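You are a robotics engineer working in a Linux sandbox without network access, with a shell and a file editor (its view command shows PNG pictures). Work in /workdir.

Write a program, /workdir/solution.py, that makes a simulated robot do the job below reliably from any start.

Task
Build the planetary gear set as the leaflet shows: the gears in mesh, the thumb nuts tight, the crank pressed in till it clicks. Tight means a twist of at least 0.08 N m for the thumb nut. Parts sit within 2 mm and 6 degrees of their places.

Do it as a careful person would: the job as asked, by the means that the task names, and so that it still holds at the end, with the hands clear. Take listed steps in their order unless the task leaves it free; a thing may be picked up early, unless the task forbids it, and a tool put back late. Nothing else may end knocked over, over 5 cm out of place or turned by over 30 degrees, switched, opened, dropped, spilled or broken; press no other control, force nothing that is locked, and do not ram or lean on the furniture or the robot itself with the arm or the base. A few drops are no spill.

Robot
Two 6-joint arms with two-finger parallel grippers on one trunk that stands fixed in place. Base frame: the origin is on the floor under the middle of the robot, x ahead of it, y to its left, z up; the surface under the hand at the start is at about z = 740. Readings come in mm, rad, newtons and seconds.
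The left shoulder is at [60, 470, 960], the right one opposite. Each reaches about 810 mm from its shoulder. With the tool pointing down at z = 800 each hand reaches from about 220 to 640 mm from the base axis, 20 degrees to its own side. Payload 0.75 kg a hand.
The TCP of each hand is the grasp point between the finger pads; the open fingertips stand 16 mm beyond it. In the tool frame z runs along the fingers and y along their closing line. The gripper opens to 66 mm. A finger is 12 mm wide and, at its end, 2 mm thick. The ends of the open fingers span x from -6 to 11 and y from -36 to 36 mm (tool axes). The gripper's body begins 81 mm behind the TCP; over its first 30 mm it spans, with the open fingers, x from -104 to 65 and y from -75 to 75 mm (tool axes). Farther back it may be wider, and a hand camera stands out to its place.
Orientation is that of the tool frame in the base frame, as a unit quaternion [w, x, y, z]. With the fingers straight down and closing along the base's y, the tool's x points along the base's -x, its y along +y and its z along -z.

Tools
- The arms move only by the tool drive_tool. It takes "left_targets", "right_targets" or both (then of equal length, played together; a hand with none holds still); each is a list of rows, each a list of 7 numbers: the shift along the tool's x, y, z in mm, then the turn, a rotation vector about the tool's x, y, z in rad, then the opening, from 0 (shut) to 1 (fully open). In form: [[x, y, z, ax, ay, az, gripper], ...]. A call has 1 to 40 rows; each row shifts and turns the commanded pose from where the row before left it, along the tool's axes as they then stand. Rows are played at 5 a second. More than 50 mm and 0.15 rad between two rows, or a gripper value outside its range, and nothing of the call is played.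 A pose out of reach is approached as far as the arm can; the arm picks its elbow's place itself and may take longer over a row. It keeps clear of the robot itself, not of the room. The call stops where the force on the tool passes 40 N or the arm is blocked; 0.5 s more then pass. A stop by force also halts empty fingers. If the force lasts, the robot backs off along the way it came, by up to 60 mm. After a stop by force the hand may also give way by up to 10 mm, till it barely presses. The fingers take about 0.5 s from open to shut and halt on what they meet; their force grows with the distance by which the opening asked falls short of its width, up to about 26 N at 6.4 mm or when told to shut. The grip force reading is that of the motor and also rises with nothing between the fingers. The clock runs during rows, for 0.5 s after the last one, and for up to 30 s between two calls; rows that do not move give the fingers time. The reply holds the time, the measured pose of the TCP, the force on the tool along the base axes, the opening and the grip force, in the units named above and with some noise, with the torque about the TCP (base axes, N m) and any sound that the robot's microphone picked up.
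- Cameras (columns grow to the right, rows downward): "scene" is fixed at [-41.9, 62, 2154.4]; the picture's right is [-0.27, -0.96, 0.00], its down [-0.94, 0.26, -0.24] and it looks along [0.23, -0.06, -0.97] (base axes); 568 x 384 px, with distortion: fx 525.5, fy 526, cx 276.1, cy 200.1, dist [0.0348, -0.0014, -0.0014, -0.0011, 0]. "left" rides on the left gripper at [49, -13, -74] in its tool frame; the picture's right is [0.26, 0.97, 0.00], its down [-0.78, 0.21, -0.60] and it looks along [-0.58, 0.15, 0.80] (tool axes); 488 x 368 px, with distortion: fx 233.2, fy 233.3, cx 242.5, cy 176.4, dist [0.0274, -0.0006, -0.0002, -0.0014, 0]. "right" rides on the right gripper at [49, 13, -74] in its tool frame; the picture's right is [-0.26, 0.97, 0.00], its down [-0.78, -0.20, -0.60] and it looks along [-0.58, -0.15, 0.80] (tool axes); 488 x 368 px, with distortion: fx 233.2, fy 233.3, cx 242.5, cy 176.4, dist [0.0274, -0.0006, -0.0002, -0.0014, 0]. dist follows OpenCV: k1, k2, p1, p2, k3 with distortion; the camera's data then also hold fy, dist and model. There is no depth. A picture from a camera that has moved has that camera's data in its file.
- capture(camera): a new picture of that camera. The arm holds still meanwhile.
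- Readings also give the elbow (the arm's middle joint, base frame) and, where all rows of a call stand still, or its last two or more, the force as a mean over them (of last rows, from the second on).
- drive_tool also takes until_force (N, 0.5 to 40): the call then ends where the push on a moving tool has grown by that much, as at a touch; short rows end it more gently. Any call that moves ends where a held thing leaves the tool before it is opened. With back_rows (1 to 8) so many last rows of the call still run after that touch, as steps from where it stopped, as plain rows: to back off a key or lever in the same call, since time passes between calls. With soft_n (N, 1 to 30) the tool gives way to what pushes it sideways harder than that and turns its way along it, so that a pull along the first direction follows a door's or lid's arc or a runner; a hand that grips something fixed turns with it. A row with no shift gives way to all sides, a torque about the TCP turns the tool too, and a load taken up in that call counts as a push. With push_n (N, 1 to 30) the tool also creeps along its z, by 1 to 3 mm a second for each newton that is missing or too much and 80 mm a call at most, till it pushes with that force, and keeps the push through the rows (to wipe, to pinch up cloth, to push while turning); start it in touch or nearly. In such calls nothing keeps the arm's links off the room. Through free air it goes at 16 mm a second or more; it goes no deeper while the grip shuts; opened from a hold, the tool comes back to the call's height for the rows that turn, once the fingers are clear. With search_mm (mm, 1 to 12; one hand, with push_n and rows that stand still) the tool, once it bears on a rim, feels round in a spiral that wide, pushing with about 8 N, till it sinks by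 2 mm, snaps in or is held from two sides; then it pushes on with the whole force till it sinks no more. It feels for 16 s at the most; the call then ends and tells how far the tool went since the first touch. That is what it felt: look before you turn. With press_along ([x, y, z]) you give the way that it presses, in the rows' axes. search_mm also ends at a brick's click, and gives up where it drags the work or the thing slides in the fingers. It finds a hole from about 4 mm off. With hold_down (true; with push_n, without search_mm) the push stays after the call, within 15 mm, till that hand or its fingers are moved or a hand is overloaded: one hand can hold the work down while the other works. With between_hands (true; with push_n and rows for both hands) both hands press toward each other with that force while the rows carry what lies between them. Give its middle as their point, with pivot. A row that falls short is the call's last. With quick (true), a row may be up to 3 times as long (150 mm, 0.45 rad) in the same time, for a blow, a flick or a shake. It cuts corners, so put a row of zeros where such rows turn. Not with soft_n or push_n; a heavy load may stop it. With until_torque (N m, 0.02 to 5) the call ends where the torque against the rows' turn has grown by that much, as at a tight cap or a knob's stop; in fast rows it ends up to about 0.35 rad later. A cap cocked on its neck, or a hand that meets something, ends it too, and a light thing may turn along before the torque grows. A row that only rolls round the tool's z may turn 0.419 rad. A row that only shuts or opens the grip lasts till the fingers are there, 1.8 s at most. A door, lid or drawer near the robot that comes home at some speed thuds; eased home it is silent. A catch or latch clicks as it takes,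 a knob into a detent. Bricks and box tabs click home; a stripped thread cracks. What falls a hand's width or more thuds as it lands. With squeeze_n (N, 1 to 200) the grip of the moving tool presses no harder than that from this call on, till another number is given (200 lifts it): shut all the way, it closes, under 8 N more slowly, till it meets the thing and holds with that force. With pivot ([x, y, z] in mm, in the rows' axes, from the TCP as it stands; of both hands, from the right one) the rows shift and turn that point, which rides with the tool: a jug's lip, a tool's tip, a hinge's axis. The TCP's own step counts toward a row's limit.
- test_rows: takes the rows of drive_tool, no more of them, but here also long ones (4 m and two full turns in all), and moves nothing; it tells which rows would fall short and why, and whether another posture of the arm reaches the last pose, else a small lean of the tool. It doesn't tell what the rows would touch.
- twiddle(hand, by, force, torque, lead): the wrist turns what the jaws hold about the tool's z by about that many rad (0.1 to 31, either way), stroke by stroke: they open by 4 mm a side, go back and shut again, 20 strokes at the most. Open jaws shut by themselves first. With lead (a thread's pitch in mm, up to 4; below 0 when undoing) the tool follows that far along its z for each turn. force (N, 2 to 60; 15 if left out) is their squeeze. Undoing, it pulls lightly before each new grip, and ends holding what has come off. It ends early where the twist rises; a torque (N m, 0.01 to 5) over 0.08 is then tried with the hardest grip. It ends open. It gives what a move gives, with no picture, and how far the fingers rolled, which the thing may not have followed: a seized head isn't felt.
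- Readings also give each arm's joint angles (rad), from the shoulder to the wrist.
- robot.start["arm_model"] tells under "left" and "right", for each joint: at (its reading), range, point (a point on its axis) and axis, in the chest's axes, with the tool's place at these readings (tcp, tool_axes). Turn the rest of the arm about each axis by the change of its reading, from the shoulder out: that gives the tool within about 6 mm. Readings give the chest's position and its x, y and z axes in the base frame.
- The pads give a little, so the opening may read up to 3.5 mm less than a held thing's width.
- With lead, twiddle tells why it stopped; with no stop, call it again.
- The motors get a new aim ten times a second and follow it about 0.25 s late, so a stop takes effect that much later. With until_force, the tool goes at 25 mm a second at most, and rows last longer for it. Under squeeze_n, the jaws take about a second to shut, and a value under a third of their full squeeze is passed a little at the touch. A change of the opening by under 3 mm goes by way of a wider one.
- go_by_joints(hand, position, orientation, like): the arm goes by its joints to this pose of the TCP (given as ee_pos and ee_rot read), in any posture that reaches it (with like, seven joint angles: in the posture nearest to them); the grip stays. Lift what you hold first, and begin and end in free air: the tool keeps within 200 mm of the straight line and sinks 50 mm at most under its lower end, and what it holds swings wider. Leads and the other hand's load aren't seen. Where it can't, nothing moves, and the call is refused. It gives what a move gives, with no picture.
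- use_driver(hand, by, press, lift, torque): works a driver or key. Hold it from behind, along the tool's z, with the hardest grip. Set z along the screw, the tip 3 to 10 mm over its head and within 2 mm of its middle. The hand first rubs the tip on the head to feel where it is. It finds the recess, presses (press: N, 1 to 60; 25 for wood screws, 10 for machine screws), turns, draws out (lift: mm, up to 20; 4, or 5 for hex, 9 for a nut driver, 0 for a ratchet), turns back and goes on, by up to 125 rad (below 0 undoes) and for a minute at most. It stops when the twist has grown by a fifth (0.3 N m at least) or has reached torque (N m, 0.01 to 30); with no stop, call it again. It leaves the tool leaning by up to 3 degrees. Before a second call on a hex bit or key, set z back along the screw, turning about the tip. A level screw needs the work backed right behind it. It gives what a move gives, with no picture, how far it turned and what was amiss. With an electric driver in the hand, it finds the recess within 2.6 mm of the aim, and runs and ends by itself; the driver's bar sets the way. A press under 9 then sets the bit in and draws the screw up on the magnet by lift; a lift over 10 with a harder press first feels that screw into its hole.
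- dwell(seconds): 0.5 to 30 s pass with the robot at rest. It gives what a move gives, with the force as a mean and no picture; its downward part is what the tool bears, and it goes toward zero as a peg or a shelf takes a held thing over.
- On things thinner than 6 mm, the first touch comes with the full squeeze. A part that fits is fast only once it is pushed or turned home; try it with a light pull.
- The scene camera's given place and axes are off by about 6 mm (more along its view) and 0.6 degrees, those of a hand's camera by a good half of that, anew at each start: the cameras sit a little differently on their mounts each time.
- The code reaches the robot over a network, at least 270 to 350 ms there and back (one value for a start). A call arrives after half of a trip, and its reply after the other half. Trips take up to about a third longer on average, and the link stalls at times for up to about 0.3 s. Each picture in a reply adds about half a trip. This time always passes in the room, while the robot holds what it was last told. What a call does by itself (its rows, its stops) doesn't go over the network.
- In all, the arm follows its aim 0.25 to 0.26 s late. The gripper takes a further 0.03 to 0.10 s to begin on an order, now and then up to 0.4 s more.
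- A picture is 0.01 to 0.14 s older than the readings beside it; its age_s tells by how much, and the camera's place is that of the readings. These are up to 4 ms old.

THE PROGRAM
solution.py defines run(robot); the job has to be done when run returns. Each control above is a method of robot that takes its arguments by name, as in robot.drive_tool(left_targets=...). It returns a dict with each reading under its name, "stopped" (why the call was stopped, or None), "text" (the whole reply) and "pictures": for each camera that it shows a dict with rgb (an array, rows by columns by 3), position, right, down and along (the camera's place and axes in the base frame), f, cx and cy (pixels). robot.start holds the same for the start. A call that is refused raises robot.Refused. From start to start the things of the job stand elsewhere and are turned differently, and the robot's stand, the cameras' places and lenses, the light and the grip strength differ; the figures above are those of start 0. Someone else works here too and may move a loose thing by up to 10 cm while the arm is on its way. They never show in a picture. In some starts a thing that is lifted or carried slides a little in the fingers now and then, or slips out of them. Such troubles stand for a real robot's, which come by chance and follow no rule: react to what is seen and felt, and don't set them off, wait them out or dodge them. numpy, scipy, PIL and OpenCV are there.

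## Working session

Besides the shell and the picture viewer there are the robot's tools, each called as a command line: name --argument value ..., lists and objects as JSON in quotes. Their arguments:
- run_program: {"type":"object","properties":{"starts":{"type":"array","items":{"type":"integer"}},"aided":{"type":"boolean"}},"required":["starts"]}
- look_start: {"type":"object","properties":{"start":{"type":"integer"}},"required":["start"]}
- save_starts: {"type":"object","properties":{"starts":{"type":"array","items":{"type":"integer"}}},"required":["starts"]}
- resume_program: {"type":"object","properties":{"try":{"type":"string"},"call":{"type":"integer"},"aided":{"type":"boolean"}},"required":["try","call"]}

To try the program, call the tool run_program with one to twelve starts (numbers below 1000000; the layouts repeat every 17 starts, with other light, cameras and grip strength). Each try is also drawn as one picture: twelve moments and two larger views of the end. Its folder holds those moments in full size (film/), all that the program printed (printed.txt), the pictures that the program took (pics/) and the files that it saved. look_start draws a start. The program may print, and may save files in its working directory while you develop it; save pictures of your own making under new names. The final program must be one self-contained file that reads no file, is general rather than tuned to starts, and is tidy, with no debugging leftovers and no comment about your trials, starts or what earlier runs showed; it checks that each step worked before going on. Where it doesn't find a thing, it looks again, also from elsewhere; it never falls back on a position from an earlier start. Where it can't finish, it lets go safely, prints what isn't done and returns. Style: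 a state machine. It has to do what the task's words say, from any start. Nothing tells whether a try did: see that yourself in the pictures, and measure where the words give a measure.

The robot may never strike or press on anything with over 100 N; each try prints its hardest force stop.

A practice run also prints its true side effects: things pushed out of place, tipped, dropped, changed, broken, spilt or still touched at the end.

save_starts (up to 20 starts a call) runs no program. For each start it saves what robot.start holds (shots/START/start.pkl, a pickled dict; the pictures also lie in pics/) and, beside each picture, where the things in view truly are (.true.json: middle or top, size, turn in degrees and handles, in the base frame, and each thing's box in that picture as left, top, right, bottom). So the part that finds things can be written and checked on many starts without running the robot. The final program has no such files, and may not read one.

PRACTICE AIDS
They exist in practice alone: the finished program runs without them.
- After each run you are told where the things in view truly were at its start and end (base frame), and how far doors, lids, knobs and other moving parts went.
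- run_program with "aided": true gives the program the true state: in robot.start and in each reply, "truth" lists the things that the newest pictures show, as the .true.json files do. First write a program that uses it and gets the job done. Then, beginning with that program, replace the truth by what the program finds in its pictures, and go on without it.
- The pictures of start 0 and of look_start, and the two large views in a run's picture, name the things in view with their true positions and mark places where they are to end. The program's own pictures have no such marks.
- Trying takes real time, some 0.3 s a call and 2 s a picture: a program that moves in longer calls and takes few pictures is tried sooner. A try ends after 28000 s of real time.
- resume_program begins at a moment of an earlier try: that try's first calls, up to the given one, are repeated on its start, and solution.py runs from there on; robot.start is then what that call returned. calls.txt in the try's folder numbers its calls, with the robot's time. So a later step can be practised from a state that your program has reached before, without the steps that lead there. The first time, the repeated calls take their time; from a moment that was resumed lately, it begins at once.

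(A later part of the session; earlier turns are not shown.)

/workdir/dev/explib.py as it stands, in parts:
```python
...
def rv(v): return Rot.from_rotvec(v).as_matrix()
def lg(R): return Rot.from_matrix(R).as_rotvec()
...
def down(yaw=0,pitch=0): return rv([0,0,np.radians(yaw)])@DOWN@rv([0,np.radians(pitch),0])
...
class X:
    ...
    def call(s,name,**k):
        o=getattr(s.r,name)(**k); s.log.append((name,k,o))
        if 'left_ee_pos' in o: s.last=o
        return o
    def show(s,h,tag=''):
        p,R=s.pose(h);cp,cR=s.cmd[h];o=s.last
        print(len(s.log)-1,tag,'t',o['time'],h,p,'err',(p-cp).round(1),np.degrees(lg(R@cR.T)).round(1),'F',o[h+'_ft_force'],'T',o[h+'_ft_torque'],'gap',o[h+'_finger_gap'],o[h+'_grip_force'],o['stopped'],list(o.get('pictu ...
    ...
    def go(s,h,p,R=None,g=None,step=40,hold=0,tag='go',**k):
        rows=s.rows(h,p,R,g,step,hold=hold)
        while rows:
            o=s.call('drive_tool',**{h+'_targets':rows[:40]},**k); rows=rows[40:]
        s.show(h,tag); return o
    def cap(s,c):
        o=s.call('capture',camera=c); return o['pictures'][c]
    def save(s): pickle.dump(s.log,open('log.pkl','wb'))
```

run_program --starts '[0]' --aided true

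```text
start 0: the program ran to its end; ended at 48 s after 39 calls; force stops 0; side effects: none; picture: runs/003_start0/film.png
truly, at the start (base frame, mm): gear set base middle [459.0, 47.0, 775.0], turned -92.0 degrees; ball bearing middle [404.0, 353.0, 756.0], turned -90.0 degrees; ball bearing middle [404.0, 308.0, 756.0], turned -90.0 degrees; ball bearing middle [404.0, 263.0, 756.0], turned -90.0 degrees; ball bearing middle [404.0, 218.0, 756.0], turned -90.0 degrees; ring gear middle [465.0, -135.0, 747.0], turned -62.0 degrees; planet gear middle [614.0, -241.0, 751.0], turned -119.0 degrees; spacer sleeve middle [568.0, 167.0, 753.0], turned -58.0 degrees; planet gear middle [326.0, -108.0, 751.0], turned -80.0 degrees; spacer sleeve middle [321.0, 135.0, 753.0], turned -133.0 degrees; planet gear middle [373.0, -341.0, 751.0], turned 29.0 degrees; spacer sleeve middle [288.0, 22.0, 753.0], turned -159.0 degrees; guide roller middle [226.0, 308.0, 750.0], turned -117.0 degrees; guide roller middle [289.0, 408.0, 750.0], turned 167.0 degrees; guide roller middle [439.0, 443.0, 750.0], turned 20.0 degrees; sun gear middle [242.0, 227.0, 763.0], turned -119.0 degrees
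truly, at the end (base frame, mm): gear set base middle [459.0, 47.0, 775.0], turned -92.0 degrees; ball bearing middle [412.0, 353.0, 756.0], turned -88.0 degrees; ball bearing middle [414.0, 308.0, 756.0], turned -88.0 degrees; ball bearing middle [416.0, 263.0, 756.0], turned -88.0 degrees; ball bearing middle [418.0, 218.0, 756.0], turned -88.0 degrees; ring gear middle [465.0, -135.0, 747.0], turned -62.0 degrees; planet gear middle [614.0, -241.0, 751.0], turned -119.0 degrees; spacer sleeve middle [568.0, 167.0, 753.0], turned -58.0 degrees; planet gear middle [326.0, -108.0, 751.0], turned -80.0 degrees; spacer sleeve middle [321.0, 135.0, 753.0], turned -133.0 degrees; planet gear middle [373.0, -341.0, 751.0], turned 29.0 degrees; spacer sleeve middle [288.0, 22.0, 753.0], turned -159.0 degrees; guide roller middle [226.0, 308.0, 750.0], turned -117.0 degrees; guide roller middle [289.0, 408.0, 750.0], turned 167.0 degrees; guide roller middle [439.0, 443.0, 750.0], turned 20.0 degrees; sun gear middle [242.0, 227.0, 763.0], turned -119.0 degrees
.9] T [-0.02, 0.14, -0.02] gap 66.0 0.1 None []
8 go t 12.3 right [ 498.8 -227.7  997.8] err [-121.2 -177.7   27.8] [-0.4  5.6 -2.9] F [8.4, 6.3, -0.1] T [-0.11, 0.08, -0.09] gap 66.0 0.1 None []
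10 go t 14.7 right [457.1 -67.8 922.2] err [-122.9 -177.8   42.2] [-0.2  4.8 -2.4] F [-8.8, -10.5, -1.8] T [0.12, -0.02, 0.07] gap 66.0 0.1 None []
12 go t 16.7 right [ 452.9 -222.7  917.8] err [-127.1 -172.7   37.8] [-0.3  5.  -2.7] F [7.4, 6.0, -1.8] T [-0.07, 0.07, -0.08] gap 66.0 0.1 None []
14 go t 19.0 right [ 307.9 -132.4  953. ] err [-122.1 -172.4   53. ] [-0.   4.  -2.8] F [-6.4, -7.4, -1.0] T [0.03, -0.12, -0.03] gap 66.0 0.1 None []
16 go t 20.7 right [ 308.1 -129.5  909. ] err [-121.9 -169.5   59. ] [ 0.4  3.5 -2.9] F [1.2, 0.6, 2.2] T [-0.11, -0.04, -0.09] gap 66.0 0.0 None []
18 go t 23.2 right [ 307.9 -129.5  907.5] err [-122.1 -169.5   57.5] [ 0.3  3.9 -2.9] F [0.0, -1.0, 2.8] T [-0.06, -0.05, -0.04] gap 0.0 20.1 None []
20 go t 25.6 right [ 295.7 -302.3  903. ] err [-134.3 -167.3   53. ] [ 0.1  4.5 -2.5] F [5.2, 4.0, -1.1] T [0.03, 0.11, -0.09] gap 65.8 0.0 None []
21 go t 26.8 right [ 295.4 -303.6  859.3] err [-134.6 -168.6   59.3] [ 0.4  3.7 -2.6] F [0.9, 1.1, 3.1] T [-0.1, 0.0, -0.07] gap 65.8 0.1 None []
23 go t 28.8 right [ 184.  -272.2  862.6] err [-132.  -164.2   62.6] [-0.1  3.9 -2.3] F [4.1, 5.5, -2.5] T [-0.08, -0.03, 0.13] gap 65.8 0.0 None []
25 go t 30.9 right [ 153.6 -371.6  860.6] err [-106.4  -21.6   70.6] [ 0.4  3.8 -2.3] F [3.0, 6.0, -0.6] T [0.09, -0.02, -0.14] gap 65.8 0.0 None []
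27 go t 33.8 left [427.4 289.4 950.8] err [-2.6  4.4  0.8] [-0.3  0.5  0.7] F [-7.8, 3.5, -1.1] T [0.01, 0.12, 0.09] gap 66.0 0.0 None []
28 go t 35.3 left [434.5 285.  854.4] err [4.5 0.  4.4] [-0.6 -0.4  0.5] F [1.9, -0.7, 2.1] T [-0.02, 0.06, 0.05] gap 66.0 0.1 None []
30 go t 37.0 left [404.4 262.2 804.7] err [ 4.4 -0.8  4.7] [-0.5 -0.4 -0. ] F [1.2, -0.8, 3.3] T [-0.01, 0.07, -0.04] gap 66.0 0.1 None []
32 go t 39.5 left [576.  347.1 808.5] err [-4.  -2.9 -1.5] [-0.4  0.4  0.4] F [-11.7, 2.2, 0.4] T [0.03, -0.07, 0.08] gap 66.0 0.0 None []
34 go t 42.1 left [458.5 165.  803.5] err [-1.5  0.  -6.5] [ 0.4  0.9 -0.2] F [3.1, -3.0, -1.9] T [-0.07, 0.0, -0.1] gap 66.0 0.0 None []
36 go t 44.7 left [236.  226.9 829.9] err [ 6.  -0.1 -0.1] [ 0.  -0.3  0.1] F [4.6, -4.5, -2.8] T [-0.04, 0.05, -0.01] gap 66.0 0.1 None []
38 go t 47.0 left [283.7 404.  803.9] err [ 3.7 -4.   3.9] [-0.5 -0.4  0. ] F [3.7, -2.4, 0.5] T [0.06, 0.1, 0.04] gap 66.0 0.1 None []
```

```bash
cd /workdir; ls runs/003_start0 runs/003_start0/*/; head -c 5000 runs/003_start0/printed.txt; head -c 1500 runs/003_start0/calls.txt
```

```text
runs/003_start0:
calls.txt
film
film.png
log.pkl
pics
printed.txt
solution.py

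runs/003_start0/film/:
00_0s.png
01_5s.png
02_10s.png
03_10s.png
04_17s.png
05_23s.png
06_29s.png
07_34s.png
08_40s.png
09_40s.png
10_45s.png
11_48s.png

runs/003_start0/pics/:
000_left.json
000_left.png
000_right.json
000_right.png
000_scene.json
000_scene.png
003_scene.json
003_scene.png
005_right.json
005_right.png
007_right.json
007_right.png
010_right.json
010_right.png
012_right.json
012_right.png
015_right.json
015_right.png
017_right.json
017_right.png
019_right.json
019_right.png
022_right.json
022_right.png
025_right.json
025_right.png
028_right.json
028_right.png
030_right.json
030_right.png
034_left.json
034_left.png
036_left.json
036_left.png
039_left.json
039_left.png
041_left.json
041_left.png
044_left.json
044_left.png
046_left.json
046_left.png
['Refused', 'start']
1 go t 2.3 left [ 250.1  497.7 1051.5] err [ 0.1 -2.3  1.5] [-0.9 -0.3  0.1] F [4.0, -0.5, 3.3] T [0.07, -0.1, 0.11] gap 66.0 0.1 None []
time: 2.3
left_ee_pos: [250.1, 497.7, 1051.5]
left_ee_rot: [0.003, -0.001, 1.0, -0.008]
left_ft_force: [4.0, -0.5, 3.3]
left_ft_torque: [0.07, -0.1, 0.11]
left_finger_gap: 66.0
left_grip_force: 0.1
left_joint angles: [-0.161, -0.557, 0.0, 2.112, 0.016, 1.587, -0.161]
left_elbow: [-47.2, 453.0, 1245.8]
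right_ee_pos: [275.0, -89.4, 1073.3]
right_ee_rot: [-0.003, -0.002, 1.0, -0.008]
right_ft_force: [2.7, 3.9, 1.9]
right_ft_torque: [-0.08, 0.13, 0.03]
right_finger_gap: 66.0
right_grip_force: 0.1
right_joint angles: [1.056, 0.293, 0.0, 1.134, 0.0, 1.731, 1.052]
right_elbow: [131.0, -345.0, 1229.9]
left joints allow a turn about the tool's z of: [2.793, -3.142]
chest position: [-0.1, 0.3, 960.1]
chest axes: [[1.0, 0.0, 0.0], [0.0, 1.0, 0.0], [0.0, 0.0, 1.0]]
{'stopped': None, 'time': 2.3, 'left_ee_pos': [250.1, 497.7, 1051.5], 'left_ee_rot': [0.003, -0.001, 1.0, -0.008], 'left_ft_force': [4.0, -0.5, 3.3], 'left_ft_torque': [0.07, -0.1, 0.11], 'left_finger_gap': 66.0, 'left_grip_force': 0.1, 'left_joint angles': [-0.161, -0.557, 0.0, 2.112, 0.016, 1.587, -0.161], 'left_elbow': [-47.2, 453.0, 1245.8], 'right_ee_pos': [275.0, -89.4, 1073.3], 'right_ee_rot': [-0.003, -0.002, 1.0, -0.008], 'right_ft_force': [2.7, 3.9, 1.9], 'right_ft_torque': [-0.08, 0.13, 0.03], 'right_finger_gap': 66.0, 'right_grip_force': 0.1, 'right_joint angles': [1.056, 0.293, 0.0, 1.134, 0.0, 1.731, 1.052], 'right_elbow': [131.0, -345.0, 1229.9], "left joints allow a turn about the tool's z of": [2.793, -3.142], 'chest position': [-0.1, 0.3, 960.1], 'chest axes': [[1.0, 0.0, 0.0], [0.0, 1.0, 0.0], [0.0, 0.0, 1.0]], 'truth': [{'name': 'gear set base', 'centre': [459.0, 47.0, 775.0], 'size': [164.0, 164.0, 71.0], 'yaw': -92.0, 'tilt': 0, 'foot_top_z': [740.0, 811.0]}, {'name': 'ball bearing', 'centre': [404.0, 353.0, 756.0], 'size': [22.0, 22.0, 7.0], 'yaw': -90.0, 'tilt': 0, 'foot_top_z': [753.0, 760.0]}, {'name': 'ball bearing', 'centre': [404.0, 308.0, 756.0], 'size': [22.0, 22.0, 7.0], 'yaw': -90.0, 'tilt': 0, 'foot_top_z': [753.0, 760.0]}, {'name': 'ball bearing', 'centre': [404.0, 263.0, 756.0], 'size':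 [22.0, 22.0, 7.0], 'yaw': -90.0, 'tilt': 0, 'foot_top_z': [753.0, 760.0]}, {'name': 'ball bearing', 'centre': [404.0, 218.0, 756.0], 'size': [22.0, 22.0, 7.0], 'yaw': -90.0, 'tilt': 0, 'foot_top_z': [753.0, 760.0]}, {'name': 'ring gear', 'centre': [465.0, -135.0, 747.0], 'size': [112.0, 112.0, 14.0], 'yaw': -62.0, 'tilt': 0, 'foot_top_z': [740.0, 754.0]}, {'name': 'planet gear', 'centre': [614.0, -241.0, 751.0], 'size': [39.0, 39.0, 23.0], 'yaw': -119.0, 'tilt': 0, 'foot_top_z': [740.0, 763.0]}, {'name': 'spacer sleeve', 'centre': [568.0, 167.0, 753.0], 'size': [13.0, 13.0, 26.0], 'yaw': -58.0, 'tilt': 0, 'foot_top_z': [740.0, 766.0]}, {'name': 'planet gear', 'centre': [326.0, -108.0, 751.0], 'size': [39.0, 39.0, 23.0], 'yaw': -80.0, 'tilt': 0, 'foot_top_z': [740.0, 763.0]}, {'name': 'spacer sleeve', 'centre': [321.0, 135.0, 753.0], 'size': [13.0, 13.0, 26.0], 'yaw': -133.0, 'tilt': 0, 'foot_top_z': [740.0, 766.0]}, {'name': 'planet gear', 'centre': [373.0, -341.0, 751.0], 'size': [39.0, 39.0, 23.0], 'yaw': 29.0, 'tilt': 0, 'foot_top_z': [740.0, 763.0]}, {'name': 'spacer sleeve', 'centre': [288.0, 22.0, 753.0], 'size': [13.0, 13.0, 26.0], 'yaw': -159.0, 'tilt': 0, 'foot_top_z': [740.0, 766.0]}, {'name': 'guide roller', 'centre': [226.0, 308.0, 750.0], 'size': [27.0, 27.0, 21.0], 'yaw': -117.0, 'tilt': 0, 'foot_top_z': [740.0, 761.0]}, {'name': 'guide roller', 'centre': [289.0, 408.0, 750.0], 'size': [27.0, 27.0, 21.0], 'yaw': 167.0, 'tilt': 0, 'foot_top_z': [740.0, 761.0]}, {'name': 'guide roller', 'centre': [439.0, 443.0, 750.0], 'size': [27.0, 27.0, 21.0], 'yaw': 20.0, 'tilt': 0, 'foot_top_z': [740.0, 761.0]}, {'name': 'sun gear', 'centre': [242.0, 227.0, 763.0], 'size': [27.0, 27.0, 47.0], 'yaw': -119.0, 'tilt': 0, 'foot_top_z': [740.0, 787.0]}]}
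2 go t 4.7 right [ 298.1 -397.8 1049.3] err [-1.9  2.2 -0.7] [ 0.7  0.2 -0.2] F [5.0, 1.5, 3.1] T [-0.07, 0.05, -0.09] gap 66.0 0.1 None []
taken
dict_keys(['stopped', 'text', 'taken', 'truth', 'pictures'])
4 go t 8.5 right [ 507.9  -70.1 1001.5] err [-52.1 -90.1   1.5] [-0.7  5.4 -3.1] F [0.8, 1.2, 0.2] T [-0.03, 0.17, -0.08] gap 66.0 0.0 None []
6 go t 10.0 right [509.2 -68.6 995.2] err [-110.8 -178.6   25.2] [-0.9  5.4 -3.1] F [6.5, 6.7, -0.9] T [-0.02, 0.14, -0.02] gap 66.0 0.1 None []
8 go t 12.3 right [ 498.8 -227.7  997.8] err [-121.2 -177.7   27.8] [-0.4  5.6 -2.9] F [8.4, 6.3, -0.1] T [-0.11, 0.08, -0.09] gap 66.0 0.1 None []
10 go t 14.7 right [457.1 -67.8 922.2] err [-122.9 -177.8   42.2] [-0.2  4.8 -2.4] F [-8.8, -10.5, -1.8] T [0.12, -0.02, 0.07] gap 66.0 0.1 None []
12 go t 16.7 right [ 452.9 -222.7  917.8] err [-127.1 -172.7   37.8] [-0.3  5.  -2.7] F [7.4, 6.0, -1.8] T [-0.07, 0.07, -0.08] gap 66.0 0.1 None []
14 go t 19.0 1 2.3 s drive_tool
2 4.7 s drive_tool
3 5.1 s capture
4 8.5 s drive_tool
5 8.8 s capture
6 10.0 s drive_tool
7 10.3 s capture
8 12.3 s drive_tool
9 12.7 s capture
10 14.7 s drive_tool
11 15.0 s capture
12 16.7 s drive_tool
13 17.0 s capture
14 19.0 s drive_tool
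15 19.4 s capture
16 20.7 s drive_tool
17 21.1 s capture
18 23.2 s drive_tool
19 23.6 s capture
20 25.6 s drive_tool
21 26.8 s drive_tool
22 27.1 s capture
23 28.8 s drive_tool
24 29.1 s capture
25 30.9 s drive_tool
26 31.3 s capture
27 33.8 s drive_tool
28 35.3 s drive_tool
29 35.6 s capture
30 37.0 s drive_tool
31 37.3 s capture
32 39.5 s drive_tool
33 39.9 s capture
34 42.1 s drive_tool
35 42.5 s capture
36 44.7 s drive_tool
37 45.0 s capture
38 47.0 s drive_tool
39 47.3 s capture
```

View /workdir/runs/003_start0/film.png

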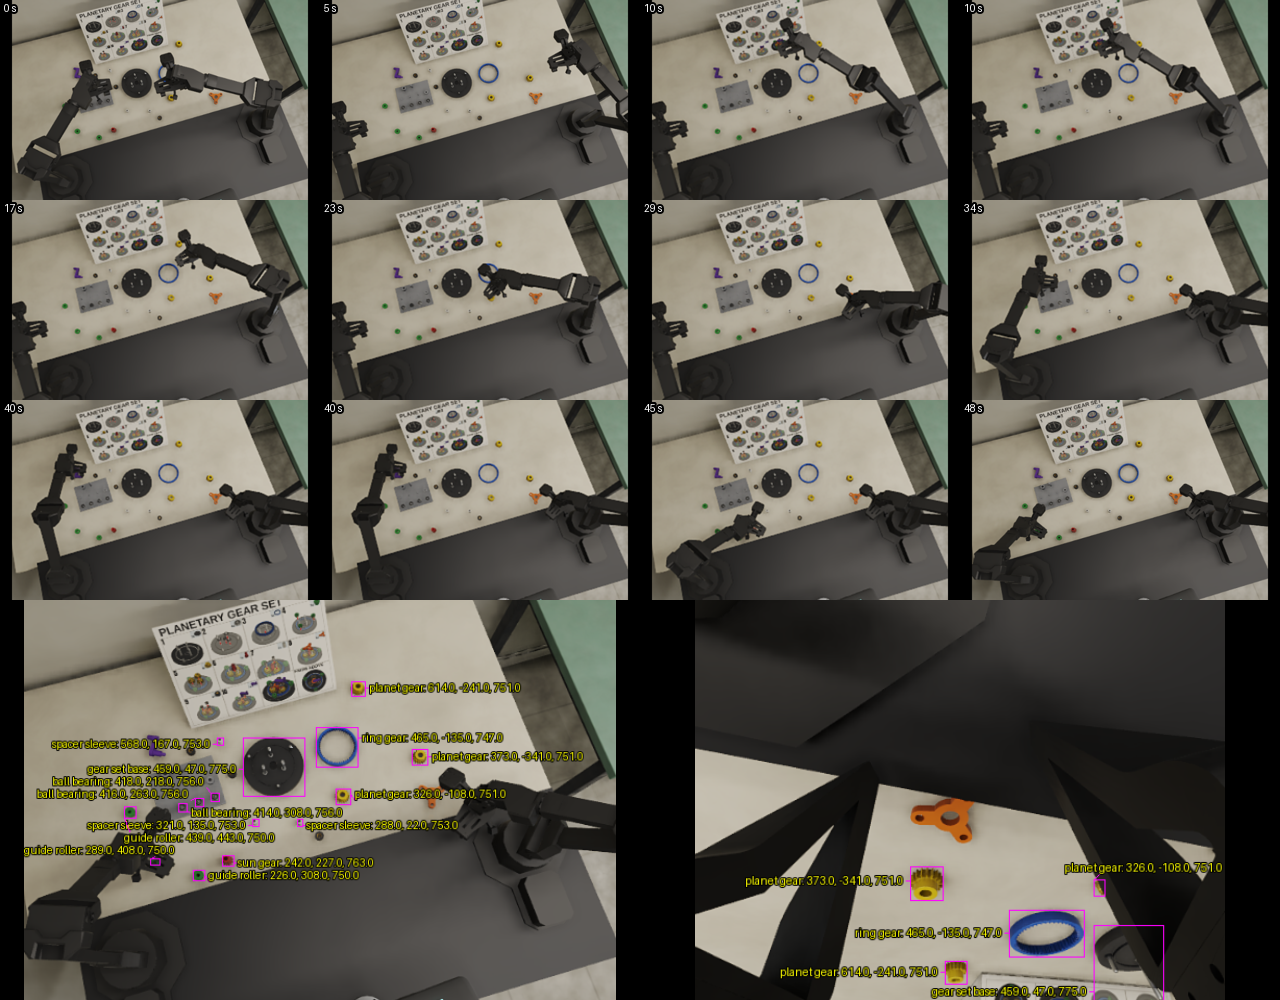

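```bash
cd /workdir && cat > dev/mont.py <<'EOF'
import sys,cv2,numpy as np,glob
def mont(ims,out,cols=3,scale=1.0,labels=None,flip=False):
    o=[]
    for i,im in enumerate(ims):
        if flip: im=im[::-1,::-1]
        im=cv2.resize(np.ascontiguousarray(im),None,fx=scale,fy=scale,interpolation=cv2.INTER_CUBIC if scale>1 else cv2.INTER_AREA)
        if labels: cv2.putText(im,str(labels[i]),(3,14),0,0.45,(0,255,255),1)
        o.append(im)
    H=max(i.shape[0] for i in o);W=max(i.shape[1] for i in o)
    o=[cv2.copyMakeBorder(i,0,H-i.shape[0],0,W-i.shape[1],0) for i in o]
    while len(o)%cols:o.append(np.zeros_like(o[0]))
    cv2.imwrite(out,np.vstack([np.hstack(o[i:i+cols]) for i in range(0,len(o),cols)]))
if __name__=='__main__':
    out,cols,scale,flip=sys.argv[1],int(sys.argv[2]),float(sys.argv[3]),int(sys.argv[4])
    fs=sys.argv[5:]
    mont([cv2.imread(f) for f in fs],out,cols,scale,[f.split('/')[-1][:-4] for f in fs],flip)
EOF
P=runs/003_start0/pics; python3 dev/mont.py v/a.png 3 1.2 1 $P/{005,010,017,019,022,025}_right.png; python3 dev/mont.py v/b.png 3 1.2 1 $P/{034,036,039,041,044,046}_left.png; python3 -c "
import pickle
L=pickle.load(open('runs/003_start0/log.pkl','rb'))
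print(L[4][2]['text'])
print(L[25][2]['text'][:300])
print(L[5][2]['taken'],[t['name'] for t in L[33][2]['truth']],[t['name'] for t in L[26][2]['truth']])
"
```

```text
time: 8.5
left_ee_pos: [249.6, 497.7, 1050.8]
left_ee_rot: [0.002, 0.0, 1.0, -0.009]
left_ft_force: [3.9, -0.1, 1.3]
left_ft_torque: [0.06, -0.07, 0.11]
left_finger_gap: 66.0
left_grip_force: 0.0
left_joint angles: [-0.162, -0.559, 0.0, 2.114, 0.017, 1.587, -0.162]
left_elbow: [-47.0, 451.9, 1245.9]
right_ee_pos: [507.9, -70.1, 1001.5]
right_ee_rot: [0.126, -0.077, 0.989, 0.012]
right_ft_force: [0.8, 1.2, 0.2]
right_ft_torque: [-0.03, 0.17, -0.08]
right_finger_gap: 66.0
right_grip_force: 0.0
right_joint angles: [0.777, 0.944, 0.0, 0.264, -0.143, 1.723, 0.585]
right_elbow: [258.1, -275.1, 1087.8]
right hand out of reach, approached as far as the arm can: row 11 (row 11: the arm is stretched; short by 28.0 mm and 0.017 rad)
right joints allow a turn about the tool's z of: [2.443, -3.491]
chest position: [-0.1, 0.3, 960.1]
chest axes: [[1.0, 0.0, 0.0], [0.0, 1.0, 0.0], [0.0, 0.0, 1.0]]
time: 30.9
left_ee_pos: [248.4, 497.9, 1050.1]
left_ee_rot: [0.0, 0.0, 1.0, -0.009]
left_ft_force: [1.2, -0.8, 1.4]
left_ft_torque: [0.06, 0.0, 0.07]
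left_finger_gap: 66.0
left_grip_force: 0.0
left_joint angles: [-0.166, -0.56, 0.0, 2.117, 0.017, 1.587, -0.166]
left_elbow: [-47.0, 451.9, 1245.9]
rig
 ['gear set base', 'ball bearing', 'ball bearing', 'ball bearing', 'ball bearing', 'ring gear', 'planet gear', 'spacer sleeve', 'planet gear', 'spacer sleeve', 'planet gear', 'spacer sleeve', 'guide roller', 'guide roller', 'guide roller', 'sun gear'] ['gear set base', 'ball bearing', 'ball bearing', 'ball bearing', 'ball bearing', 'ring gear', 'planet gear', 'spacer sleeve', 'planet gear', 'spacer sleeve', 'planet gear', 'spacer sleeve', 'guide roller', 'guide roller', 'guide roller', 'sun gear']
```

View /workdir/v/a.png

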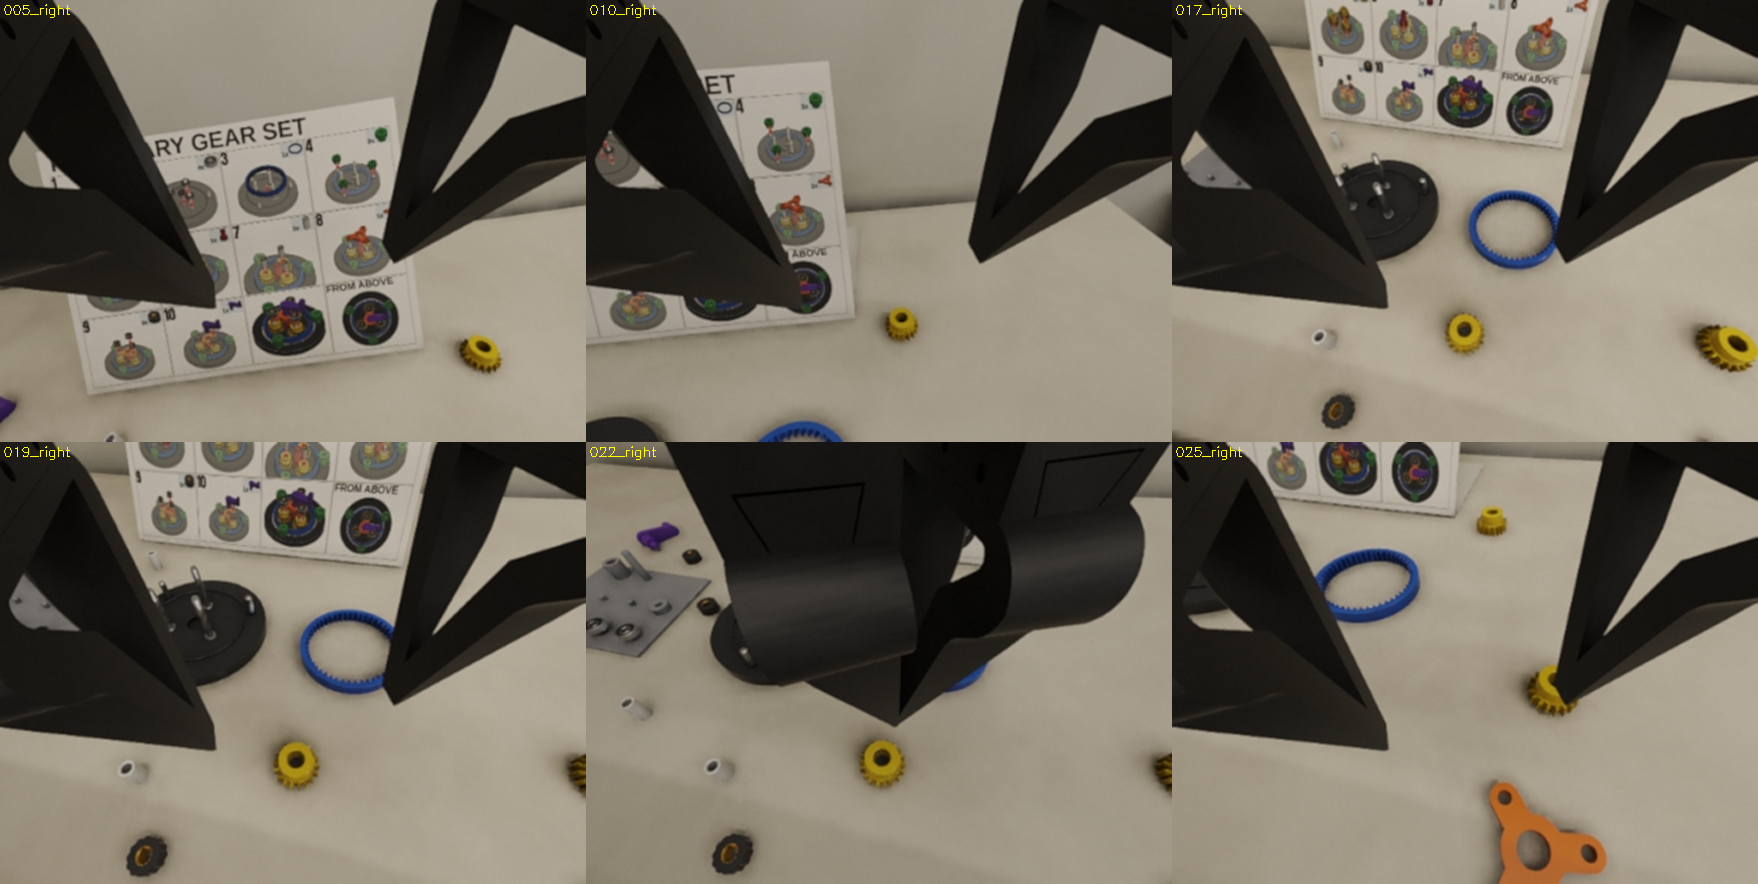

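View /workdir/v/b.png

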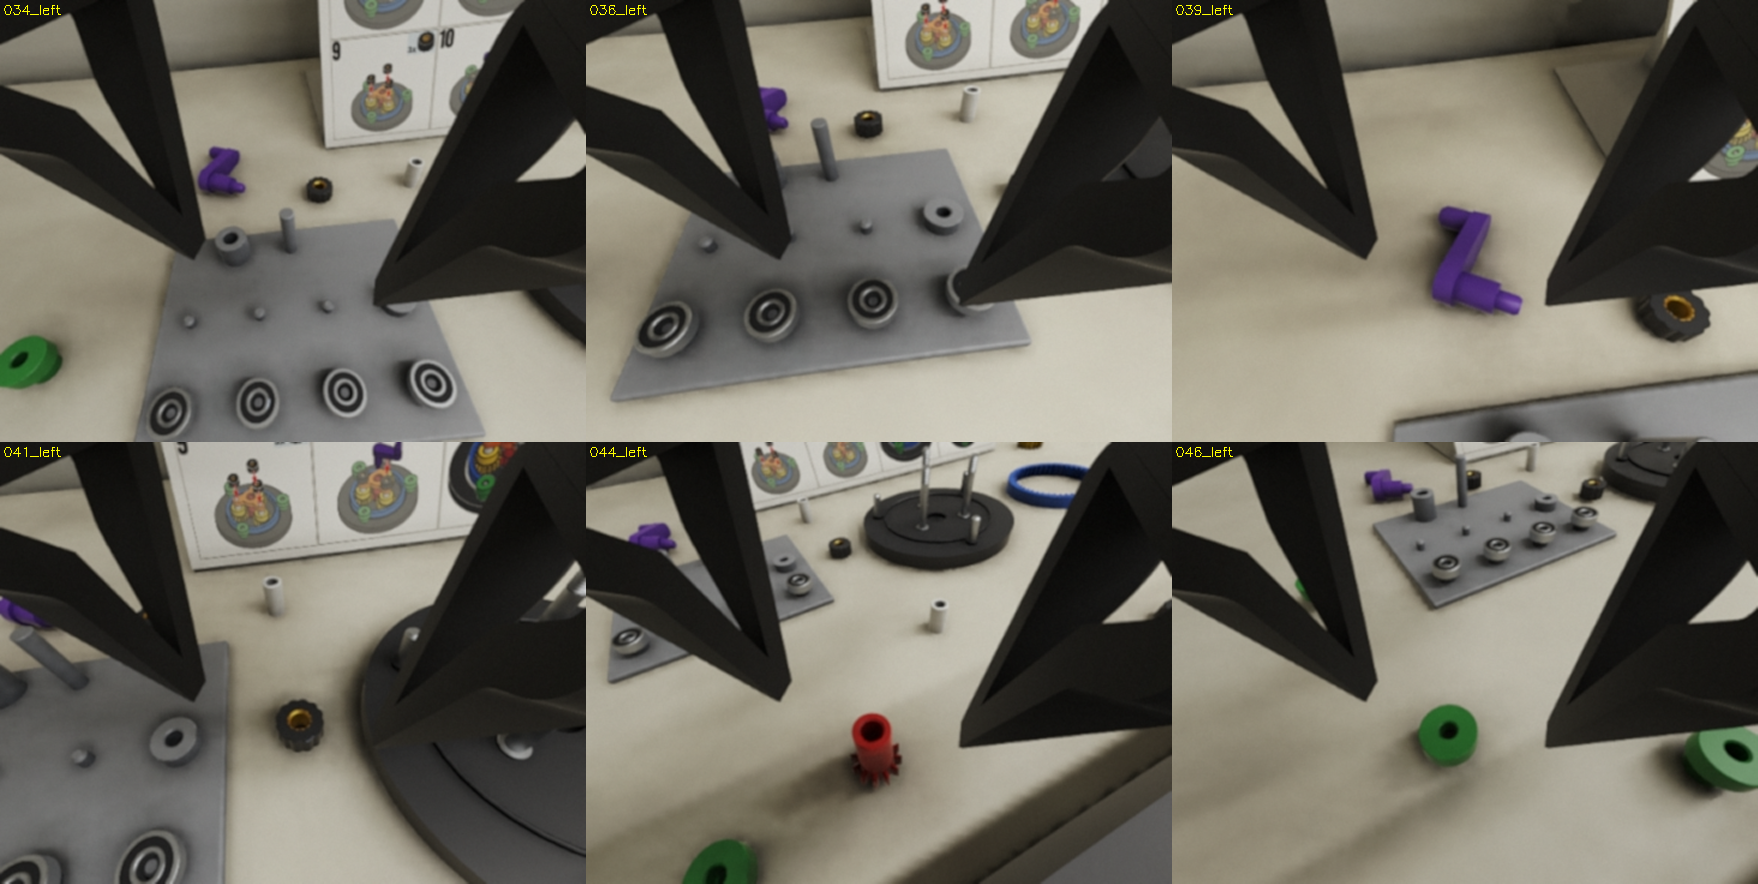

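```bash
cd /workdir && cat > dev/kin.py <<'EOF'
class Kin:
    """Joint order: waist, shoulder, elbow, forearm roll, wrist pitch, wrist roll."""
    def __init__(s,m,chest=(0,0,960.)):
        k=[0,1,3,4,5,6]
        s.at=np.array(m['at'])[k]; s.rng=np.array(m['range'])[k]
        s.pt=np.array(m['point'])[k]+chest; s.ax=np.array(m['axis'])[k]; s.ax/=np.linalg.norm(s.ax,axis=1)[:,None]
        s.tcp=np.array(m['tcp'])+chest; s.R=Rot.from_matrix(np.array(m['tool_axes']).T).as_matrix()
    def fk(s,q,jac=False):
        R=np.eye(3);t=np.zeros(3);P=[];A=[]
        for i in range(6):
            P.append(R@s.pt[i]+t);A.append(R@s.ax[i])
            Ri=cv2.Rodrigues(s.ax[i]*(q[i]-s.at[i]))[0]
            t=t+R@(s.pt[i]-Ri@s.pt[i]);R=R@Ri
        p=R@s.tcp+t;R=R@s.R
        if not jac: return p,R
        A=np.array(A);P=np.array(P)
        return p,R,np.vstack([np.cross(A,p-P).T,A.T])
    def ik(s,p,R,q):
        q=np.array(q,float)
        for i in range(60):
            p0,R0,J=s.fk(q,True)
            e=np.r_[p-p0,200*lg(R@R0.T)];J[3:]*=200
            if np.abs(e).max()<1e-3: break
            d=np.linalg.solve(J.T@J+np.eye(6),J.T@e); q+=d*min(1,.4/np.abs(d).max())
        return q,np.abs(e).max()
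def joints(o,h): return np.array(o[h+'_joint angles'])[[0,1,3,4,5,6]]
EOF
cat > dev/lib.py <<'EOF'
import os
_d=os.path.dirname(__file__)
exec(open(_d+'/explib.py').read()); exec(open(_d+'/kin.py').read())
from mont import mont
np.set_printoptions(precision=2,suppress=True,linewidth=200)
EOF
cat > /tmp/a.py <<'EOF'
import sys; sys.path.insert(0,'dev')
from lib import *
L=pickle.load(open('runs/003_start0/log.pkl','rb'))
h='left';K=Kin(L[0][2]['arm_model'][h])
p,R=K.fk(K.at)
for n,k,o in L:
    if n=='drive_tool' and h+'_targets' in k:
        for r in k[h+'_targets']: p=p+R@r[:3];R=R@rv(r[3:6])
        q=joints(o,h);qc,e=K.ik(p,R,q);pp,RR,J=K.fk(q,True)
        tau=J.T@np.r_[np.array(o[h+'_ft_force'])/1000,o[h+'_ft_torque']]
        print(pp-o[h+'_ee_pos'],(q-qc)*1000,tau)
EOF
python3 /tmp/a.py
```

```text
[-0.12 -0.14 -0.34] [-3.65 -0.68 -3.69 15.77  3.88 -4.  ] [ 0.1  -0.39 -1.85  0.18 -0.88  0.11]
[ 0.06 -0.68  0.26] [ -9.07 -10.05  10.71   8.55   4.1   -2.21] [0.04 0.64 2.89 0.11 1.82 0.09]
[-0.43 -0.19 -0.52] [ -7.16  -1.62 -12.9    8.48   5.27  -2.13] [-0.14 -1.05 -1.22  0.03 -0.36  0.05]
[-0.23 -0.2  -0.2 ] [ -5.48  -5.56 -10.45   6.34   4.81 -10.28] [ 0.07 -1.5  -1.26  0.02 -0.24 -0.04]
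[ 0.06  0.3  -0.26] [ 3.87 -3.61 13.18  8.71 -2.91  7.71] [0.22 1.53 3.62 0.08 2.31 0.08]
[-0.34 -0.28 -0.14] [ 2.11 17.32 -7.74  2.39  6.28 -3.87] [ 0.35  0.24 -1.02  0.09 -0.9  -0.1 ]
[-0.05  0.25 -0.33] [-14.21   9.37 -11.65  -5.64   2.22  -8.93] [-0.32  0.01 -2.1  -0.11 -1.27 -0.01]
[-0.13 -0.19  0.12] [  8.18  -9.89 -11.47   9.91  10.09  -2.93] [ 0.25 -0.66 -1.88  0.16 -0.73  0.04]
```

```bash
cd /workdir && cat >> dev/kin.py <<'EOF'
def campose(pic): return np.array(pic['position'],float),Rot.from_matrix(np.array([pic['right'],pic['down'],pic['along']]).T).as_matrix()
def mount(st,h):
    cp,cR=campose(st['pictures'][h]);K=Kin(st['arm_model'][h]);p,R=K.fk(K.at)
    return R.T@(cp-p),R.T@cR
SH={'left':np.array([60,470,960.]),'right':np.array([60,-470,960.])}
def radial(h,p,lean=0,dyaw=0):
    d=np.array(p)-SH[h]; return down(np.degrees(np.arctan2(d[1],d[0]))+dyaw,-lean)
def reach(h,p,R): return np.linalg.norm(np.array(p)-200*R[:,2]-SH[h])
def lookat(h,M,eye,tgt):
    a=np.array(tgt,float)-eye;a/=np.linalg.norm(a);r=np.cross([0,0,1],a);r/=np.linalg.norm(r);C=np.array([r,np.cross(a,r),a]).T
    for roll in sorted(range(-180,181,10),key=abs):
        R=C@rv([0,0,np.radians(roll)])@M[1].T;p=eye-R@M[0]
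        if reach(h,p,R)<590: return p,R,roll
EOF
cat > dev/e2.py <<'EOF'
def run(robot):
    x=X(robot)
    try:
        n=np.array([-.866,0,.5]);u=np.array([.5,0,.866])
        x.go('right',[300,-400,1050],down(0))
        for h,ys in(('left',(172,70)),('right',(-135,-32))):
            M=mount(robot.start,h)
            for y in ys:
                for v in (48,132,216):
                    t=np.array([605,y,740])+u*v
                    p,R,roll=lookat(h,M,t+n*150,t)
                    x.go(h,p,R,tag=str(roll)); x.cap(h)
            x.go(h,[300,SH[h][1]*.85,1050],down(0))
        h='left'
        for p,lean,dy in (([430,70,900],0,0),([450,55,850],0,0),([450,55,850],0,60),([450,55,850],0,120),([450,55,850],0,-60),([450,55,860],30,0),([410,100,830],30,0),([410,100,810],45,0)):
            x.go(h,p,radial(h,p,lean,dy)); x.cap(h)
        p=np.array([420,100,880.]);R=radial(h,p,20)
        x.go(h,p,R)
        for ax in range(3):
            for d in [1]*10+[-1]*16+[1]*6:
                p=p+np.eye(3)[ax]*d*1.5; x.go(h,p,R)
        for i in range(4): x.call('dwell',seconds=2); x.show(h,'dwell')
    finally: x.save()
EOF
cat dev/explib.py dev/kin.py dev/e2.py > solution.py
cat > /tmp/a.py <<'EOF'
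import sys; sys.path.insert(0,'dev')
from lib import *
st=pickle.load(open('shots/0/start.pkl','rb'))
n=np.array([-.866,0,.5]);u=np.array([.5,0,.866])
for h,ys in(('left',(172,70)),('right',(-135,-32))):
    M=mount(st,h);print(M)
    for y in ys:
        for v in (48,132,216):
            t=np.array([605,y,740])+u*v
            p,R,roll=lookat(h,M,t+n*150,t);print(p,R[:,2],roll)
EOF
python3 /tmp/a.py
```

```text
(array([ 48.56, -12.73, -74.21]), array([[ 0.26, -0.78, -0.58],
       [ 0.97,  0.21,  0.15],
       [-0.  , -0.6 ,  0.8 ]]))
[574.65 171.78 808.41] [ 0.4  -0.   -0.92] 0
[616.65 171.78 881.16] [ 0.4  -0.   -0.92] 0
[658.97 169.85 954.45] [ 0.44 -0.3  -0.85] -30
[574.7  69.1 808.5] [ 0.4  -0.1  -0.91] -10
[616.97  67.85 881.71] [ 0.44 -0.3  -0.85] -30
[659.73  66.49 955.77] [ 0.55 -0.52 -0.66] -60
(array([ 47.85,  12.87, -74.19]), array([[-0.26, -0.78, -0.58],
       [ 0.97, -0.2 , -0.15],
       [ 0.  , -0.6 ,  0.8 ]]))
[ 574.06 -135.22  808.2 ] [ 0.4   0.   -0.92] 0
[ 616.08 -134.46  880.97] [ 0.4   0.1  -0.91] 10
[ 658.51 -132.34  954.45] [ 0.47  0.38 -0.8 ] 40
[574.16 -30.7  808.36] [ 0.42  0.2  -0.89] 20
[616.76 -28.77 882.16] [ 0.5   0.46 -0.73] 50
[659.77 -27.7  956.65] [ 0.64  0.59 -0.49] 80
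```

run_program --starts '[0]'

```text
start 0: the program ran to its end; ended at 174 s after 144 calls; force stops 0; side effects: none; picture: runs/004_start0/film.png
truly, at the start (base frame, mm): gear set base middle [459.0, 47.0, 775.0], turned -92.0 degrees; ball bearing middle [404.0, 353.0, 756.0], turned -90.0 degrees; ball bearing middle [404.0, 308.0, 756.0], turned -90.0 degrees; ball bearing middle [404.0, 263.0, 756.0], turned -90.0 degrees; ball bearing middle [404.0, 218.0, 756.0], turned -90.0 degrees; ring gear middle [465.0, -135.0, 747.0], turned -62.0 degrees; planet gear middle [614.0, -241.0, 751.0], turned -119.0 degrees; spacer sleeve middle [568.0, 167.0, 753.0], turned -58.0 degrees; planet gear middle [326.0, -108.0, 751.0], turned -80.0 degrees; spacer sleeve middle [321.0, 135.0, 753.0], turned -133.0 degrees; planet gear middle [373.0, -341.0, 751.0], turned 29.0 degrees; spacer sleeve middle [288.0, 22.0, 753.0], turned -159.0 degrees; guide roller middle [226.0, 308.0, 750.0], turned -117.0 degrees; guide roller middle [289.0, 408.0, 750.0], turned 167.0 degrees; guide roller middle [439.0, 443.0, 750.0], turned 20.0 degrees; sun gear middle [242.0, 227.0, 763.0], turned -119.0 degrees
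truly, at the end (base frame, mm): gear set base middle [459.0, 47.0, 775.0], turned -92.0 degrees; ball bearing middle [404.0, 353.0, 756.0], turned -90.0 degrees; ring gear middle [465.0, -135.0, 747.0], turned -62.0 degrees; planet gear middle [614.0, -241.0, 751.0], turned -119.0 degrees; spacer sleeve middle [568.0, 167.0, 753.0], turned -58.0 degrees; planet gear middle [326.0, -108.0, 751.0], turned -80.0 degrees; spacer sleeve middle [321.0, 135.0, 753.0], turned -133.0 degrees; planet gear middle [373.0, -341.0, 751.0], turned 29.0 degrees; spacer sleeve middle [288.0, 22.0, 753.0], turned -159.0 degrees; guide roller middle [226.0, 308.0, 750.0], turned -117.0 degrees; guide roller middle [439.0, 443.0, 750.0], turned 20.0 degrees; sun gear middle [242.0, 227.0, 763.0], turned -119.0 degrees; spider plate middle [266.0, -345.0, 744.0], turned -168.0 degrees; thumb nut middle [565.0, 252.0, 747.0], turned 120.0 degrees; thumb nut middle [470.0, 160.0, 747.0], turned 88.0 degrees; thumb nut middle [239.0, -18.0, 747.0], turned 154.0 degrees
4] err [ 0.8 -1.9  3.9] [ 0.1 -0.3 -0.1] F [1.9, -1.7, 3.6] T [0.12, 0.07, 0.07] gap 66.0 0.1 None []
128 go t 150.3 left [421.3  97.8 885.4] err [ 1.3 -2.2  5.4] [ 0.  -0.4  0.1] F [0.2, -2.1, 3.0] T [0.14, 0.09, 0.06] gap 66.0 0.1 None []
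129 go t 151.3 left [421.2  98.  883.9] err [ 1.2 -2.   5.4] [ 0.  -0.4  0.1] F [0.5, -1.1, 3.1] T [0.12, 0.13, 0.02] gap 66.0 0.0 None []
130 go t 152.3 left [421.4  97.4 882.9] err [ 1.4 -2.6  5.9] [-0.1 -0.5 -0. ] F [0.7, -1.3, 3.2] T [0.09, 0.1, 0.01] gap 66.0 0.0 None []
131 go t 153.3 left [421.6  97.4 880.5] err [ 1.6 -2.6  5. ] [ 0.  -0.4  0.1] F [0.8, -1.0, 3.8] T [0.09, 0.06, 0.05] gap 66.0 0.1 None []
132 go t 154.4 left [421.7  97.3 879.3] err [ 1.7 -2.7  5.3] [ 0.  -0.4  0.1] F [0.0, -1.0, 2.6] T [0.1, 0.11, 0.06] gap 66.0 0.0 None []
133 go t 155.4 left [421.2  98.  877.3] err [ 1.2 -2.   4.8] [ 0.  -0.4  0.1] F [1.3, -2.7, 3.4] T [0.09, 0.1, 0.06] gap 66.0 0.0 None []
134 go t 156.4 left [421.3  97.7 876.4] err [ 1.3 -2.3  5.4] [ 0.  -0.4  0.1] F [0.3, -1.3, 3.7] T [0.1, 0.08, 0.02] gap 66.0 0.0 None []
135 go t 157.5 left [421.1  98.  876. ] err [ 1.1 -2.   3.5] [ 0.1 -0.3  0. ] F [-2.1, 0.1, 1.6] T [-0.07, -0.1, 0.06] gap 66.0 0.0 None []
136 go t 158.5 left [420.7  98.8 875.7] err [ 0.7 -1.2  1.7] [ 0.2 -0.2 -0.1] F [0.0, -1.0, 0.6] T [-0.09, -0.08, 0.03] gap 66.0 0.1 None []
137 go t 159.5 left [420.4  99.1 875.5] err [ 0.4 -0.9  0. ] [ 0.3 -0.1 -0.1] F [-0.3, 0.1, 0.6] T [-0.11, -0.08, 0.06] gap 66.0 0.0 None []
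138 go t 160.6 left [419.7  99.7 875.2] err [-0.3 -0.3 -1.8] [ 0.5  0.2 -0. ] F [-1.0, -1.3, -1.4] T [-0.11, -0.09, 0.05] gap 66.0 0.1 None []
139 go t 161.6 left [419.3 100.2 875. ] err [-0.7  0.2 -3.5] [ 0.7  0.3 -0. ] F [-2.2, 1.0, -0.9] T [-0.09, -0.09, 0.03] gap 66.0 0.1 None []
140 go t 162.6 left [419.4 100.4 875.1] err [-0.6  0.4 -4.9] [ 0.7  0.3 -0. ] F [-0.5, -1.1, -2.4] T [-0.1, -0.11, 0.05] gap 66.0 0.1 None []
141 dwell t 165.4 left [419.5 100.4 875.4] err [-0.5  0.4 -4.6] [ 0.7  0.3 -0. ] F [0.6, -0.7, -2.0] T [-0.11, -0.06, 0.03] gap 66.0 0.1 None []
142 dwell t 168.3 left [419.5 100.5 875.6] err [-0.5  0.5 -4.4] [ 0.7  0.3 -0. ] F [0.0, -1.2, -1.8] T [-0.08, -0.08, 0.03] gap 66.0 0.0 None []
143 dwell t 171.1 left [419.7 100.5 875.5] err [-0.3  0.5 -4.5] [ 0.7  0.3 -0. ] F [1.3, -0.7, -1.6] T [-0.07, -0.07, 0.02] gap 66.0 0.1 None []
144 dwell t 173.9 left [419.8 100.5 875.7] err [-0.2  0.5 -4.3] [ 0.7  0.3 -0. ] F [1.2, -1.6, -2.0] T [-0.07, -0.09, 0.06] gap 66.0 0.1 None []
```

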